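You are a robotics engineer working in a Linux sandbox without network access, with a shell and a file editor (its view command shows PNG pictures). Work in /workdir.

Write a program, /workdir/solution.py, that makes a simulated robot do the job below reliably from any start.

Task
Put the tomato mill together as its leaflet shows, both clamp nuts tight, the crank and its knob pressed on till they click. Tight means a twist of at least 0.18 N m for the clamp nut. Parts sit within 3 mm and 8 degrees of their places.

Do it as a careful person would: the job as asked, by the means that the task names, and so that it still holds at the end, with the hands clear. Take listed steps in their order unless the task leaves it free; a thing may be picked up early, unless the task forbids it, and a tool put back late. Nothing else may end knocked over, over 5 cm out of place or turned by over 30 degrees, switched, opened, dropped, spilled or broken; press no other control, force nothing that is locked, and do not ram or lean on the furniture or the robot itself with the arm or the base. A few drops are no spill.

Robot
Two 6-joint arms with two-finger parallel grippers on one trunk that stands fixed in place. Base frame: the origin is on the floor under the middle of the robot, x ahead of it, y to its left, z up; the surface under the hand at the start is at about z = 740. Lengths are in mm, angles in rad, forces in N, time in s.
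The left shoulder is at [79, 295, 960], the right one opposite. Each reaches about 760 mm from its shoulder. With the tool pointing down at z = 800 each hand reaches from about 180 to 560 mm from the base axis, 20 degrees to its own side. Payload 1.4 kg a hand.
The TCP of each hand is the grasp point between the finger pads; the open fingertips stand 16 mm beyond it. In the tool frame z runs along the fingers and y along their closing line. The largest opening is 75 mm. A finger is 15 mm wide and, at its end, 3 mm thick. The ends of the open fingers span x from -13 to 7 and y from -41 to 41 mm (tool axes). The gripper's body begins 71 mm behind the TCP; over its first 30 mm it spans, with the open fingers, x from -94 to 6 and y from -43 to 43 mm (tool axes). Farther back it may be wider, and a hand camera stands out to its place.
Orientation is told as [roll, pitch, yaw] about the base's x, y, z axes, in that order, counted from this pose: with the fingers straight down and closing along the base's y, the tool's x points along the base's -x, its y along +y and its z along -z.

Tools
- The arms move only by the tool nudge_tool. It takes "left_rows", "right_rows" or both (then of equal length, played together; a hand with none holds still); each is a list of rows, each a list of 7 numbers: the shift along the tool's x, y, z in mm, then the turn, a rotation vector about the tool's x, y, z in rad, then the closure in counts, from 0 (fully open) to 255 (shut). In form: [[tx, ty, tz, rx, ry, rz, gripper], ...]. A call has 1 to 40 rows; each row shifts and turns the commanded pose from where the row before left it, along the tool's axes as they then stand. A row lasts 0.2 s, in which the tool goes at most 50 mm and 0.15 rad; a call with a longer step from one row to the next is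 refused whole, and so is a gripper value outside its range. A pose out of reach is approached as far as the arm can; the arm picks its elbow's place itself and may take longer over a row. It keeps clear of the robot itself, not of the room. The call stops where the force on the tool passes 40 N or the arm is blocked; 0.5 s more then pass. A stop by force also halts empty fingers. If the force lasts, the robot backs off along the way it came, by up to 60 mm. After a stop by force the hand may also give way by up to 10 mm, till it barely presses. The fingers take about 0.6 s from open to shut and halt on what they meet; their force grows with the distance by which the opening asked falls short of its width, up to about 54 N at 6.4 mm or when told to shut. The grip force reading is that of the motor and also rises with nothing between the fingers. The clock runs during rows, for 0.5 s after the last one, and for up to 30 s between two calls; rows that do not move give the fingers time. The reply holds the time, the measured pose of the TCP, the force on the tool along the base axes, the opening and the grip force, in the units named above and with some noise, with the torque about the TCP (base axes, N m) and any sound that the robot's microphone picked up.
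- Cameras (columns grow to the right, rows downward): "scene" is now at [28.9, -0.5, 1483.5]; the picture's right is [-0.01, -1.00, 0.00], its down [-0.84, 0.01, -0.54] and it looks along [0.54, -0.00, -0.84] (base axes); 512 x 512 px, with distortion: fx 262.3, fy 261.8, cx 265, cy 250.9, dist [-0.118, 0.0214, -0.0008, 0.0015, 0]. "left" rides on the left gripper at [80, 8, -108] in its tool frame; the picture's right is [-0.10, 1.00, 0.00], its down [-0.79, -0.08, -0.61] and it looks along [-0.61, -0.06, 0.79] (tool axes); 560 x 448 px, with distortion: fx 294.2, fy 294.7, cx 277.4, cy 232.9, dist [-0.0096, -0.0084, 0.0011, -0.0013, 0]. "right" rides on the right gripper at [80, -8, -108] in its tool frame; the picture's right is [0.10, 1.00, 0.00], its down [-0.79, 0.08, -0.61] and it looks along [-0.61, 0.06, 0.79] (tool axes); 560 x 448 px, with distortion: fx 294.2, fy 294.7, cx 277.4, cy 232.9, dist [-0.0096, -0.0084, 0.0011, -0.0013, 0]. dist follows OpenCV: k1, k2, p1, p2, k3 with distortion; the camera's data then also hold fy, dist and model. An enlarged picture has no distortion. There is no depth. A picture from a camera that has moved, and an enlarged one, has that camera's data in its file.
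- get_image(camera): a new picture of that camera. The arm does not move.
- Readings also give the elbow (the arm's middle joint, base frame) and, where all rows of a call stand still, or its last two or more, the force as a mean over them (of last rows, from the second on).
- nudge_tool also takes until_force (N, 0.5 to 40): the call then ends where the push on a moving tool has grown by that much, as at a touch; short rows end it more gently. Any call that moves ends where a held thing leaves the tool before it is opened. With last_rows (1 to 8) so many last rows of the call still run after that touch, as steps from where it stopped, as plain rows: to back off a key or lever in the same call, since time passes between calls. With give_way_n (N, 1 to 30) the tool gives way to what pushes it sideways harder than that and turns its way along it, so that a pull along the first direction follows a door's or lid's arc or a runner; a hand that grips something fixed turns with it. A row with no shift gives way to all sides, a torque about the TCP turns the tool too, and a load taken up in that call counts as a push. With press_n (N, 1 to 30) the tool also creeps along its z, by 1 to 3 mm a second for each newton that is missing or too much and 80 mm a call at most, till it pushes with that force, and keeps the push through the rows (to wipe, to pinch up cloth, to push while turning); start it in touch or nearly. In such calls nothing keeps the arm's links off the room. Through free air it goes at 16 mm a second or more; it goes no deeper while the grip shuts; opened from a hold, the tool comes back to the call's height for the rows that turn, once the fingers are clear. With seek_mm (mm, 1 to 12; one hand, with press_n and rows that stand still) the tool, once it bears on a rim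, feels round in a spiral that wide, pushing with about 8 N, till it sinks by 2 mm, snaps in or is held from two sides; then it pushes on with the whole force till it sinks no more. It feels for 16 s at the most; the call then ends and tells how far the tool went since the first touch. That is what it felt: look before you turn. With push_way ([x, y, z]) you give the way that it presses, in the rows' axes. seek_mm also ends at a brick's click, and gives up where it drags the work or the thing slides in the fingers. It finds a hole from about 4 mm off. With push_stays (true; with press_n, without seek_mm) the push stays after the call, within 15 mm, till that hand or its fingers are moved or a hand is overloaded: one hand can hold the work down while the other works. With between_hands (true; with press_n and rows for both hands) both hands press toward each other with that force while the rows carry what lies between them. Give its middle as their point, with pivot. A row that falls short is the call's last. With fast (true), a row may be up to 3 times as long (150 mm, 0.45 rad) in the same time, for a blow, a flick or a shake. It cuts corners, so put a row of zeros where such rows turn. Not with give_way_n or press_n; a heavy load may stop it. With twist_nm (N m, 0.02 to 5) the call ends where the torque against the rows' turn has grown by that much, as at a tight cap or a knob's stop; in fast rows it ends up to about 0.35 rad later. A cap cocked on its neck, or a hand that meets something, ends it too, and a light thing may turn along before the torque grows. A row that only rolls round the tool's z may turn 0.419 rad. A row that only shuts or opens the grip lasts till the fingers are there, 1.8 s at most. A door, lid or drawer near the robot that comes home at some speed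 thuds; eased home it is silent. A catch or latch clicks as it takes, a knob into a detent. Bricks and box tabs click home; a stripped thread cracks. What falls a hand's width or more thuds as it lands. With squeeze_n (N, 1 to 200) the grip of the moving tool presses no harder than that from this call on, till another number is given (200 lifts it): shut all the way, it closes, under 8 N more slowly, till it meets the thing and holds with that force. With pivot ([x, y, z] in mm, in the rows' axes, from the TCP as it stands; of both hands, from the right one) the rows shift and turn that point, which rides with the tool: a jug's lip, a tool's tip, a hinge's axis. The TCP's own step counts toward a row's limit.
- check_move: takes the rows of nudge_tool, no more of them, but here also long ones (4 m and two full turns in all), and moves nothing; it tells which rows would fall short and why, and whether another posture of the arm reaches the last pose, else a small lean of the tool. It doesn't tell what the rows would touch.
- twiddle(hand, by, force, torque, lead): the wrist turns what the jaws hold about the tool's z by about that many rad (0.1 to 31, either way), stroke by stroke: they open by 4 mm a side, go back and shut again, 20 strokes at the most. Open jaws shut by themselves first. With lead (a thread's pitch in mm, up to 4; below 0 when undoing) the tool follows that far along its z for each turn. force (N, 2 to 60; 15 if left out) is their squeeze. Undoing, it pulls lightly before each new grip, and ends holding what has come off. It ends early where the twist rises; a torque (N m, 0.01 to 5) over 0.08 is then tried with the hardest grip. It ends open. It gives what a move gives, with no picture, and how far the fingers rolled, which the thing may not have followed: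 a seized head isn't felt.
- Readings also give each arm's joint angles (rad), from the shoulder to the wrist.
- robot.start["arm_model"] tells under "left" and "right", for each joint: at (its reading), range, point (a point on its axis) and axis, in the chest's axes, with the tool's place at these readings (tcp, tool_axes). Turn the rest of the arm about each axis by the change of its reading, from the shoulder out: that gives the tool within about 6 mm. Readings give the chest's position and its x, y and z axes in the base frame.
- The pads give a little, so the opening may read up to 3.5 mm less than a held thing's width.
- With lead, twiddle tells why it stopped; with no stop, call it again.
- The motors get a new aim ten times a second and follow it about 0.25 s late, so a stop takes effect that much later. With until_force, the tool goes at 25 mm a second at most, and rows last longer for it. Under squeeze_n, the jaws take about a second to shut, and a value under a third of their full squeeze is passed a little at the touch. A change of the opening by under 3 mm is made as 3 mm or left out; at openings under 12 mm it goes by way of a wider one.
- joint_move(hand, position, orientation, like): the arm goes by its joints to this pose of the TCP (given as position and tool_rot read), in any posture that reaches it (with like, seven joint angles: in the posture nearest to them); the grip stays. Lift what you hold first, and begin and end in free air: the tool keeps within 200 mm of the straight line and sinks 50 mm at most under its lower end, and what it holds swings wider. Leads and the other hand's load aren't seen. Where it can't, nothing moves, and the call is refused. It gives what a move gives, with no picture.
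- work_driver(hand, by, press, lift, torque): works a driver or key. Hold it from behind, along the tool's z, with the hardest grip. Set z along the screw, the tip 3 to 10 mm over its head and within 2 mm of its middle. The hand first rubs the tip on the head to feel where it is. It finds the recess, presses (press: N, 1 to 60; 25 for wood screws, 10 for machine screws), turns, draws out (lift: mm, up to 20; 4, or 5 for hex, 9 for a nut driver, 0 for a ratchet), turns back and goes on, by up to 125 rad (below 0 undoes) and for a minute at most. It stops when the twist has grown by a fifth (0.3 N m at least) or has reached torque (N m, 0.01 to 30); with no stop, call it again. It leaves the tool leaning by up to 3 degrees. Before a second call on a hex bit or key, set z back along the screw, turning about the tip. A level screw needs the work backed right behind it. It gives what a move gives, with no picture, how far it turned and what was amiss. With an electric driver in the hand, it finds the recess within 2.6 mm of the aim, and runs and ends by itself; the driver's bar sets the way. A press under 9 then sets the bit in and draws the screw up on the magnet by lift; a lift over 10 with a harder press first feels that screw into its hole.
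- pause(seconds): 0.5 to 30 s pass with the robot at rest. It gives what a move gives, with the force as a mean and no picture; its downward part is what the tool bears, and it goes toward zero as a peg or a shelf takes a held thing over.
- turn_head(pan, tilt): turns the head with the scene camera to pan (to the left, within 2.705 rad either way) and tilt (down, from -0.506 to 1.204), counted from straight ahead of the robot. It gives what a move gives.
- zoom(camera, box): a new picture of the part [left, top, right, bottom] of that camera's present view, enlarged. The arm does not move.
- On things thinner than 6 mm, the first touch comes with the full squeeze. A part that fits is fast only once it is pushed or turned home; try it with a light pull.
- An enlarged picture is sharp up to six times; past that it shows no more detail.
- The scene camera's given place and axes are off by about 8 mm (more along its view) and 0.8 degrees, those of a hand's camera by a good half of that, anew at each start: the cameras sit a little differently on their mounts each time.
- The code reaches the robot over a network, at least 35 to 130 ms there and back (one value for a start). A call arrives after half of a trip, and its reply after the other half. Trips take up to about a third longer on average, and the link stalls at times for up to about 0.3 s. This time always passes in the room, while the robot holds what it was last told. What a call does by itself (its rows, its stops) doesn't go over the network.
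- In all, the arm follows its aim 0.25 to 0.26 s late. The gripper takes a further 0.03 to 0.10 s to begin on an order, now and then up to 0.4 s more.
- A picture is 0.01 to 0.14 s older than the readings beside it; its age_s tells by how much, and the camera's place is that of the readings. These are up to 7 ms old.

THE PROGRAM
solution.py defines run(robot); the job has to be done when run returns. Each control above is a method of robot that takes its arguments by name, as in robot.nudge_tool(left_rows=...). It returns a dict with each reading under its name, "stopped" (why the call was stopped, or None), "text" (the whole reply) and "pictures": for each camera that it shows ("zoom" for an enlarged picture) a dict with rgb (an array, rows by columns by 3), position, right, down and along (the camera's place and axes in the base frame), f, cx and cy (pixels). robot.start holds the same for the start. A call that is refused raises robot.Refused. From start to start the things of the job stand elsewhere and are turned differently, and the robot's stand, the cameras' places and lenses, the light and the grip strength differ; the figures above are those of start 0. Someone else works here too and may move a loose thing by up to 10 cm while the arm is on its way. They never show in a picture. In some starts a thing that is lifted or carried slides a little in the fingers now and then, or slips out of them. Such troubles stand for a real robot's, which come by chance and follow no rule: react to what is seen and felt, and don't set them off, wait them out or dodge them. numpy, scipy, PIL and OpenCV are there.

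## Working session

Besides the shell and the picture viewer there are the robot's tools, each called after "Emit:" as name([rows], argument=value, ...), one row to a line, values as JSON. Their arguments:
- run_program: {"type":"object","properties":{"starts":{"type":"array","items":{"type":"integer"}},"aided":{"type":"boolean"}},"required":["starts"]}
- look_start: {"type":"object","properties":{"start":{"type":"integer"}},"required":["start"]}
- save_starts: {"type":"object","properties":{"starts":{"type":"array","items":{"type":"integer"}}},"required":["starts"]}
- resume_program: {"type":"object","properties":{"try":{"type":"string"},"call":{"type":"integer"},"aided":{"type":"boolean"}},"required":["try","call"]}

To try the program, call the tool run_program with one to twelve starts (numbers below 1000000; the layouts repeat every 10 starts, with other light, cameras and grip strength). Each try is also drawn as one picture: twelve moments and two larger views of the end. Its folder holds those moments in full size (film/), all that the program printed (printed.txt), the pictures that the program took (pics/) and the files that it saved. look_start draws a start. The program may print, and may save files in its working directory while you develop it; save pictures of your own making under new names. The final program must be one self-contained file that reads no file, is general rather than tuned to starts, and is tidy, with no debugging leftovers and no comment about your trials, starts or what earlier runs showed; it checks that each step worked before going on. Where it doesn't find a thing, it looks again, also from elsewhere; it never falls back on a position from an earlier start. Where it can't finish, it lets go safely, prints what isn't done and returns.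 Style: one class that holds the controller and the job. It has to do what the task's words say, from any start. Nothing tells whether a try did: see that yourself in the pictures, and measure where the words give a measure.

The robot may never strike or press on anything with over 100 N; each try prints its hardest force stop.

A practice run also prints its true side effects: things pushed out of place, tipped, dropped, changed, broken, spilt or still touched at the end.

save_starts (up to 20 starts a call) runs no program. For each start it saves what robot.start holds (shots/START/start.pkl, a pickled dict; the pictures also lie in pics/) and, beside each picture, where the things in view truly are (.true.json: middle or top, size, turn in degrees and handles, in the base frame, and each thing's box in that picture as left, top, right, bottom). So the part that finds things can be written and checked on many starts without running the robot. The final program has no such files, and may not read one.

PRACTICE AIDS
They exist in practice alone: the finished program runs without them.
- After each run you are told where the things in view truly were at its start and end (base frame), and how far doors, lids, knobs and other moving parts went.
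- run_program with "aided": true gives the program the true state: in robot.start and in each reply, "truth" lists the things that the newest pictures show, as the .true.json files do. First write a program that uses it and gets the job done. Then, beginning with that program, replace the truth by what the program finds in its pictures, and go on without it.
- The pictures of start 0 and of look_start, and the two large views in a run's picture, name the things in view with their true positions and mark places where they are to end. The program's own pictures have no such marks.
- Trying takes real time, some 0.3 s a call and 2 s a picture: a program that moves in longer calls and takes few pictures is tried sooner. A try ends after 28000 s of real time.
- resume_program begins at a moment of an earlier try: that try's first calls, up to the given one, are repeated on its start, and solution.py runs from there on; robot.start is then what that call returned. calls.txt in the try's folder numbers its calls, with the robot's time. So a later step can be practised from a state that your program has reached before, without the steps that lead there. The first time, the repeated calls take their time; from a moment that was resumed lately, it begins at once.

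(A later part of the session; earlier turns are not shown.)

Emit:
run_program(starts=[30,32,33,34], aided=true)

```text
start 30: the program ran to its end; ended at 432 s after 323 calls; force stops 0; side effects: mill bridge is still touched; picture: runs/023_start30/film.png
truly, at the start (base frame, mm): tomato mill bowl middle [571.0, 99.0, 805.0], turned -87.0 degrees; sieve disc middle [446.0, -146.0, 751.0], turned 96.0 degrees; mill paddle middle [654.0, -129.0, 789.0], turned 101.0 degrees; bridge bar middle [514.0, -254.0, 754.0], turned 5.0 degrees; bearing bush middle [421.0, -44.0, 748.0], turned 143.0 degrees; clamp nut middle [367.0, 111.0, 747.0], turned -132.0 degrees; clamp nut middle [289.0, 160.0, 747.0], turned -60.0 degrees; mill crank middle [288.0, 251.0, 753.0], turned -73.0 degrees; crank knob middle [387.0, 245.0, 760.0], turned -6.0 degrees; mozzarella slice middle [457.0, 378.0, 754.0], turned -90.0 degrees; wooden rest middle [514.0, -254.0, 746.0], turned 5.0 degrees; sausage slice middle [523.0, 378.0, 754.0], turned -53.0 degrees; mozzarella slice middle [460.0, 442.0, 754.0], turned 90.0 degrees
truly, at the end (base frame, mm): tomato mill bowl middle [444.0, 9.0, 805.0], turned -177.0 degrees; sieve disc middle [394.0, 8.0, 794.0], turned 119.0 degrees; mill paddle middle [395.0, 8.0, 834.0], turned -177.0 degrees; bridge bar middle [396.0, 7.0, 869.0], turned 95.0 degrees; bearing bush middle [333.0, -220.0, 748.0], turned -166.0 degrees; clamp nut middle [256.0, -162.0, 747.0], turned -171.0 degrees; clamp nut middle [289.0, 160.0, 747.0], turned -60.0 degrees; mill crank middle [288.0, 251.0, 753.0], turned -73.0 degrees; crank knob middle [387.0, 245.0, 760.0], turned -6.0 degrees; wooden rest middle [514.0, -254.0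, 746.0], turned 5.0 degrees; mozzarella slice middle [460.0, 442.0, 754.0], turned 90.0 degrees; mozzarella slice middle [457.0, 378.0, 754.0], turned -90.0 degrees; tomato half middle [526.0, 442.0, 756.0], turned 127.0 degrees; sausage slice middle [523.0, 378.0, 754.0], turned -53.0 degrees; prep board middle [557.0, 410.0, 744.0], turned -90.0 degrees; tomato half middle [592.0, 442.0, 756.0], turned 164.0 degrees
EXC lution.py", line 1400, in lower
    raise RuntimeError(f"the {thing.kind} won't go down to its seat")
RuntimeError: the bar won't go down to its seat

start 32: the program ran to its end; ended at 150 s after 79 calls; force stops 0; side effects: none; picture: runs/023_start32/film.png
truly, at the start (base frame, mm): tomato mill bowl middle [588.0, -84.0, 805.0], turned -86.0 degrees; sieve disc middle [398.0, -287.0, 751.0], turned 98.0 degrees; mill paddle middle [599.0, -290.0, 789.0], turned -1.0 degrees; bridge bar middle [542.0, -385.0, 754.0], turned -1.0 degrees; bearing bush middle [378.0, -44.0, 748.0], turned 45.0 degrees; clamp nut middle [309.0, -75.0, 747.0], turned 28.0 degrees; clamp nut middle [475.0, 127.0, 747.0], turned 161.0 degrees; mill crank middle [618.0, 133.0, 753.0], turned -30.0 degrees; crank knob middle [374.0, 198.0, 760.0], turned 27.0 degrees; mozzarella slice middle [457.0, 228.0, 754.0], turned -90.0 degrees; mozzarella slice middle [460.0, 292.0, 754.0], turned 90.0 degrees; sausage slice middle [523.0, 228.0, 754.0], turned -53.0 degrees; tomato half middle [526.0, 292.0, 756.0], turned 127.0 degrees; wooden rest middle [542.0, -385.0, 746.0], turned -1.0 degrees; prep board middle [557.0, 260.0, 744.0], turned -90.0 degrees
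truly, at the end (base frame, mm): tomato mill bowl middle [588.0, -84.0, 805.0], turned -86.0 degrees; sieve disc middle [398.0, -287.0, 751.0], turned 98.0 degrees; mill paddle middle [599.0, -290.0, 789.0], turned -1.0 degrees; bridge bar middle [542.0, -385.0, 754.0], turned -1.0 degrees; bearing bush middle [260.0, 141.0, 748.0], turned 35.0 degrees; clamp nut middle [280.0, -176.0, 747.0], turned 29.0 degrees; mill crank middle [618.0, 133.0, 753.0], turned -30.0 degrees; sausage slice middle [523.0, 228.0, 754.0], turned -53.0 degrees; tomato half middle [526.0, 292.0, 756.0], turned 127.0 degrees; prep board middle [557.0, 260.0, 744.0], turned -90.0 degrees; sausage slice middle [589.0, 228.0, 754.0], turned -16.0 degrees; tomato half middle [592.0, 292.0, 756.0], turned 164.0 degrees; wooden rest middle [542.0, -385.0, 746.0], turned -1.0 degrees; sausage slice middle [655.0, 228.0, 754.0], turned 21.0 degrees; tomato half middle [658.0, 292.0, 756.0], turned -159.0 degrees
EXC tion.py", line 1297, in pull_bowl
    raise RuntimeError("neither hand can pull the bowl nearer")
RuntimeError: neither hand can pull the bowl nearer

start 33: the program ran to its end; ended at 408 s after 292 calls; force stops 0; side effects: mill bush is still touched; picture: runs/023_start33/film.png
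truly, at the start (base frame, mm): tomato mill bowl middle [582.0, 24.0, 805.0], turned -90.0 degrees; sieve disc middle [356.0, -114.0, 751.0], turned -100.0 degrees; mill paddle middle [651.0, -195.0, 789.0], turned 110.0 degrees; bridge bar middle [456.0, -231.0, 754.0], turned -6.0 degrees; bearing bush middle [392.0, 41.0, 748.0], turned 104.0 degrees; clamp nut middle [420.0, -17.0, 747.0], turned 80.0 degrees; clamp nut middle [503.0, 220.0, 747.0], turned -34.0 degrees; mill crank middle [579.0, 225.0, 753.0], turned -80.0 degrees; crank knob middle [410.0, 213.0, 760.0], turned 64.0 degrees; wooden rest middle [456.0, -231.0, 746.0], turned -6.0 degrees; mozzarella slice middle [510.0, 392.0, 754.0], turned 90.0 degrees; mozzarella slice middle [507.0, 328.0, 754.0], turned -90.0 degrees; tomato half middle [576.0, 392.0, 756.0], turned 127.0 degrees
truly, at the end (base frame, mm): tomato mill bowl middle [450.0, 11.0, 805.0], turned -177.0 degrees; sieve disc middle [400.0, 9.0, 794.0], turned -98.0 degrees; mill paddle middle [401.0, 10.0, 834.0], turned -176.0 degrees; bridge bar middle [399.0, 9.0, 855.0], turned 93.0 degrees; bearing bush middle [401.0, 10.0, 871.0], turned 136.0 degrees; clamp nut middle [261.0, -157.0, 747.0], turned 10.0 degrees; clamp nut middle [503.0, 220.0, 747.0], turned -34.0 degrees; mill crank middle [579.0, 225.0, 753.0], turned -80.0 degrees; crank knob middle [410.0, 213.0, 760.0], turned 64.0 degrees; wooden rest middle [456.0, -231.0, 746.0], turned -6.0 degrees; mozzarella slice middle [507.0, 328.0, 754.0], turned -90.0 degrees; mozzarella slice middle [510.0, 392.0, 754.0], turned 90.0 degrees; sausage slice middle [573.0, 328.0, 754.0], turned -53.0 degrees; tomato half middle [576.0, 392.0, 756.0], turned 127.0 degrees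; sausage slice middle [639.0, 328.0, 754.0], turned -16.0 degrees; prep board middle [607.0, 360.0, 744.0], turned -90.0 degrees
EXC ution.py", line 1400, in lower
    raise RuntimeError(f"the {thing.kind} won't go down to its seat")
RuntimeError: the bush won't go down to its seat

start 34: the program ran to its end; ended at 814 s after 452 calls; force stops 0; side effects: none; picture: runs/023_start34/film.png
truly, at the start (base frame, mm): tomato mill bowl middle [513.0, 34.0, 805.0], turned -88.0 degrees; sieve disc middle [336.0, -205.0, 751.0], turned 138.0 degrees; mill paddle middle [559.0, -204.0, 789.0], turned 93.0 degrees; bridge bar middle [625.0, -309.0, 754.0], turned 11.0 degrees; bearing bush middle [362.0, 132.0, 748.0], turned 27.0 degrees; clamp nut middle [261.0, 102.0, 747.0], turned 179.0 degrees; clamp nut middle [329.0, -12.0, 747.0], turned 25.0 degrees; mill crank middle [530.0, 234.0, 753.0], turned 95.0 degrees; crank knob middle [424.0, 242.0, 760.0], turned 149.0 degrees; mozzarella slice middle [457.0, 328.0, 754.0], turned -90.0 degrees; sausage slice middle [523.0, 328.0, 754.0], turned -53.0 degrees; mozzarella slice middle [460.0, 392.0, 754.0], turned 90.0 degrees; tomato half middle [526.0, 392.0, 756.0], turned 127.0 degrees; prep board middle [557.0, 360.0, 744.0], turned -90.0 degrees; sausage slice middle [589.0, 328.0, 754.0], turned -16.0 degrees
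truly, at the end (base frame, mm): tomato mill bowl middle [439.0, 9.0, 805.0], turned -179.0 degrees; sieve disc middle [389.0, 9.0, 794.0], turned 159.0 degrees; mill paddle middle [389.0, 9.0, 834.0], turned -178.0 degrees; bridge bar middle [388.0, 8.0, 855.0], turned 91.0 degrees; bearing bush middle [388.0, 9.0, 858.0], turned 37.0 degrees; clamp nut middle [387.0, 105.0, 865.0], turned 159.0 degrees; clamp nut middle [390.0, -89.0, 865.0], turned -137.0 degrees; mill crank middle [520.0, 225.0, 753.0], turned 107.0 degrees; crank knob middle [424.0, 242.0, 760.0], turned 149.0 degrees; sausage slice middle [523.0, 328.0, 754.0], turned -53.0 degrees; mozzarella slice middle [457.0, 328.0, 754.0], turned -90.0 degrees; sausage slice middle [589.0, 328.0, 754.0], turned -16.0 degrees; prep board middle [557.0, 360.0, 744.0], turned -90.0 degrees; sausage slice middle [655.0, 328.0, 754.0], turned 21.0 degrees; mozzarella slice middle [460.0, 392.0, 754.0], turned 90.0 degrees; tomato half middle [592.0, 392.0, 756.0], turned 164.0 degrees
EXC d was {stop}")
RuntimeError: the left hand was stopped in row 7 (left hand): the held thing left the tool; the commanded pose is now the measured one
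```

```bash
cd /workdir; tools/s 023
```

```text
== 023_start30

43 PICK nut 1 left [376 111 740] y3.8 c 6.0 | 
60 PICK bush right [429 -43 740] y-0.0 c 5.6 | 
77 PICK disc left [454 -145 740] y0.0 c 14.3 | 
107 PICK disc left [341 380 740] y80 c 6.5 | 127 SUNK disc -0.2 | 132 IN BOWL disc [-0.1 0.5 43] y110  | 
133 PICK paddle right [663 -129 740] y100 c 21.3 | 161 SUNK paddle 19.5 | 162 WIGGLE 2 19.5 | 179 SUNK paddle -0.7 | 184 IN BOWL paddle [0.6 0.3 46] y-92  | 
185 PICK bar right [522 -253 752] y4.6 c 10.3 | 214 SUNK bar 16.9 | 215 WIGGLE 2 17.2 | 225 SUNK bar 17.0 | 226 WIGGLE 3 17.0 | 243 SUNK bar 17.0 | 244 WIGGLE 4 17.0 | 252 SUNK bar 17.3 | 253 WIGGLE 4 17.3 | 263 SUNK bar 16.9 | 264 WIGGLE 4 15.9 | 277 SUNK bar 16.7 | 278 WIGGLE 4 17.0 | 290 SUNK bar 16.9 | 291 WIGGLE 4 14.0 | 292 SUNK bar 13.6 | 293 WIGGLE 4 13.1 | 305 SUNK bar 9.3 | 306 WIGGLE 4 8.8 | 312 SUNK bar 8.4 | 313 WIGGLE 4 9.0 | 319 SUNK bar 8.3 | 320 WIGGLE 4 8.3 |  raise RuntimeError(f"the {thing.kind} wont go down to its seat") | RuntimeError: the bar wont go down to its seat | 323 t432 r610 STATE end call 323 | 
== 023_start32

43 PICK nut 1 right [309 -77 740] y29 c 0.1 | 
61 PICK bush left [378 -46 740] y0.0 c 2.5 |  raise RuntimeError("neither hand can pull the bowl nearer") | RuntimeError: neither hand can pull the bowl nearer | 79 t149 r225 STATE end call 79 | 
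== 023_start33

43 PICK disc right [353 -116 740] y0.0 c 2.5 | 
60 PICK bush left [393 37 740] y0.0 c 2.8 | 
76 PICK nut 1 right [419 -20 740] y34 c 9.5 | 
104 PICK disc right [258 -279 740] y30 c 11.4 | 128 SUNK disc 0.3 | 133 IN BOWL disc [1.2 -1.0 43] y90  | 
134 PICK paddle right [648 -201 740] y109 c 15.2 | 161 SUNK paddle -1.4 | 166 IN BOWL paddle [0.0 -0.1 46] y-90  | 
167 PICK bar right [452 -235 752] y172 c 9.3 | 194 SUNK bar -1.5 | 199 IN BOWL bar [0.1 -0.6 112] y-0.6  | 
200 PICK bush right [279 159 740] y50 c 6.0 | 225 SUNK bush 6.9 | 226 WIGGLE 2 7.2 | 232 SUNK bush 7.2 | 233 WIGGLE 3 7.4 | 239 SUNK bush 7.1 | 240 WIGGLE 4 7.4 | 246 SUNK bush 7.0 | 247 WIGGLE 4 7.2 | 253 SUNK bush 7.4 | 254 WIGGLE 4 7.7 | 260 SUNK bush 7.3 | 261 WIGGLE 4 6.9 | 267 SUNK bush 7.2 | 268 WIGGLE 4 7.2 | 274 SUNK bush 7.1 | 275 WIGGLE 4 7.5 | 281 SUNK bush 7.3 | 282 WIGGLE 4 7.3 | 288 SUNK bush 7.2 | 289 WIGGLE 4 7.1 |  raise RuntimeError(f"the {thing.kind} wont go down to its seat") | RuntimeError: the bush wont go down to its seat | 292 t407 r562 STATE end call 292 | 
== 023_start34

43 PICK nut 1 right [338 -12 740] y24 c 0.8 | 
59 PICK bush left [370 131 740] y0.0 c 0.0 | 
90 PICK disc right [345 -207 740] y0.0 c 6.4 | 113 SUNK disc -0.7 | 118 IN BOWL disc [-0.2 -0.0 43] y110  | 
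119 PICK paddle right [568 -204 740] y94 c 11.8 | 144 SUNK paddle -0.6 | 149 IN BOWL paddle [-0.2 -0.1 46] y-88  | 
150 PICK bar right [635 -310 752] y10 c 16.5 | 176 SUNK bar 15.8 | 177 WIGGLE 2 8.5 | 180 SUNK bar -0.4 | 185 IN BOWL bar [-0.1 -0.1 112] y179  | 
186 PICK bush left [318 179 740] y10 c 6.3 | 212 SUNK bush 0.9 | 217 IN BOWL bush [0.5 0.4 109] y99  | 
218 PICK nut 1 right [419 -319 740] y-55 c 15.6 | 245 SUNK nut 1 4.3 | 314 r {stopped:  twist | 320 r {stopped:  twist | 329 IN BOWL nut 1 [97 -0.2 117] y-4.2 turned 39.7 | 
330 PICK nut 2 left [269 100 740] y-0.8 c 19.4 | 351 SUNK nut 2 11.6 | 352 WIGGLE 2 6.1 | 354 SUNK nut 2 5.9 | 426 l {stopped:  twist | 431 l {stopped:  twist | 440 IN BOWL nut 2 [-96 0.3 117] y112 turned 39.7 | 
441 PICK crank left [541 206 740] y95 c 14.6 | 451 l {stopped:  the held thing left the tool; the commanded pose is now the measured one, heard: thud, stopped in row 7 (left hand |  raise RuntimeError(f"the {arm.name} hand was {stop}") | RuntimeError: the left hand was the held thing left the tool; the commanded pose is now the measured one | 452 t814 r1988 STATE end call 452 | 
```

```bash
cd /workdir && ls -la . src tools exp && wc -l src/*
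```

```text
.:
total 144
drwxr-xr-x 11 agent agent  4096 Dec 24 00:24 .
drwxr-xr-x 22 root  root   4096 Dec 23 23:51 ..
drwxr-xr-x  2 agent agent  4096 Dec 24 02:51 __pycache__
-rwxr-xr-x  1 agent agent   272 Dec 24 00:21 build.sh
drwxr-xr-x  2 agent agent  4096 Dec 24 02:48 exp
drwxr-xr-x  2 agent agent  4096 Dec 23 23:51 pics
drwxr-xr-x 47 agent agent  4096 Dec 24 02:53 runs
drwxr-xr-x 22 agent agent  4096 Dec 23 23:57 shots
-rw-r--r--  1 agent agent 86134 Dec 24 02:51 solution.py
drwxr-xr-x  2 agent agent  4096 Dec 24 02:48 src
drwxr-xr-x  3 agent agent  4096 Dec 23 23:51 start0
drwxr-xr-x  2 agent agent  4096 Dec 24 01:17 tmp
drwxr-xr-x  2 agent agent  4096 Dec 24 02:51 tools

exp:
total 60
drwxr-xr-x  2 agent agent 4096 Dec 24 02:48 .
drwxr-xr-x 11 agent agent 4096 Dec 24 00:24 ..
-rw-r--r--  1 agent agent 2635 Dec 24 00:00 base.py
-rw-r--r--  1 agent agent 1621 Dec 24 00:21 d1.py
-rw-r--r--  1 agent agent  294 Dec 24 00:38 d2.py
-rw-r--r--  1 agent agent 6414 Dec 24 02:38 d3.py
-rw-r--r--  1 agent agent  534 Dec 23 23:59 e1.py
-rw-r--r--  1 agent agent 1104 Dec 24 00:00 e2.py
-rw-r--r--  1 agent agent  976 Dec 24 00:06 e3.py
-rw-r--r--  1 agent agent 1572 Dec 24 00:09 e4.py
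-rw-r--r--  1 agent agent  379 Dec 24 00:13 e5.py
-rw-r--r--  1 agent agent  201 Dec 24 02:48 full.py
-rw-r--r--  1 agent agent  419 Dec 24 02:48 r.py
-rw-r--r--  1 agent agent 1520 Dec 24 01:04 views.py

src:
total 120
drwxr-xr-x  2 agent agent  4096 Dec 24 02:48 .
drwxr-xr-x 11 agent agent  4096 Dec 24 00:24 ..
-rw-r--r--  1 agent agent 10563 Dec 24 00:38 a_geometry.py
-rw-r--r--  1 agent agent 10660 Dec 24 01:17 b_edges.py
-rw-r--r--  1 agent agent  6540 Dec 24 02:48 c_parts.py
-rw-r--r--  1 agent agent  2884 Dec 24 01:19 d_finding.py
-rw-r--r--  1 agent agent  7042 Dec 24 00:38 e_calibration.py
-rw-r--r--  1 agent agent  5008 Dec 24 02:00 f_planning.py
-rw-r--r--  1 agent agent  8362 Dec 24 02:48 m_robot.py
-rw-r--r--  1 agent agent  8577 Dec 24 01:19 n_seeing.py
-rw-r--r--  1 agent agent  8016 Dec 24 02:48 o_handling.py
-rw-r--r--  1 agent agent  8493 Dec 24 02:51 p_fitting.py
-rw-r--r--  1 agent agent  4357 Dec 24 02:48 q_job.py
-rw-r--r--  1 agent agent  5431 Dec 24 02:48 z_dev.py

tools:
total 60
drwxr-xr-x  2 agent agent 4096 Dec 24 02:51 .
drwxr-xr-x 11 agent agent 4096 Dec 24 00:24 ..
-rw-r--r--  1 agent agent 3892 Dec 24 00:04 cv.py
-rw-r--r--  1 agent agent 2222 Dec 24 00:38 dv.py
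-rw-r--r--  1 agent agent 1620 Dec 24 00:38 fake.py
-rw-r--r--  1 agent agent 1831 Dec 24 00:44 fits.py
-rw-r--r--  1 agent agent 1189 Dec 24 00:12 grid.py
-rw-r--r--  1 agent agent  647 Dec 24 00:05 kin.py
-rwxr-xr-x  1 agent agent  262 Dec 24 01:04 l
-rw-r--r--  1 agent agent  672 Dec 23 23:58 mont.py
-rw-r--r--  1 agent agent 3839 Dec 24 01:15 mv.py
-rw-r--r--  1 agent agent 3064 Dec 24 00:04 reg.py
-rwxr-xr-x  1 agent agent  654 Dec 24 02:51 s
-rw-r--r--  1 agent agent  948 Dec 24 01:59 stiff.py
-rw-r--r--  1 agent agent  987 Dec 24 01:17 tfind.py
  250 src/a_geometry.py
  200 src/b_edges.py
  112 src/c_parts.py
   65 src/d_finding.py
  124 src/e_calibration.py
  103 src/f_planning.py
  158 src/m_robot.py
  154 src/n_seeing.py
  146 src/o_handling.py
  169 src/p_fitting.py
   96 src/q_job.py
   81 src/z_dev.py
 1658 total
```

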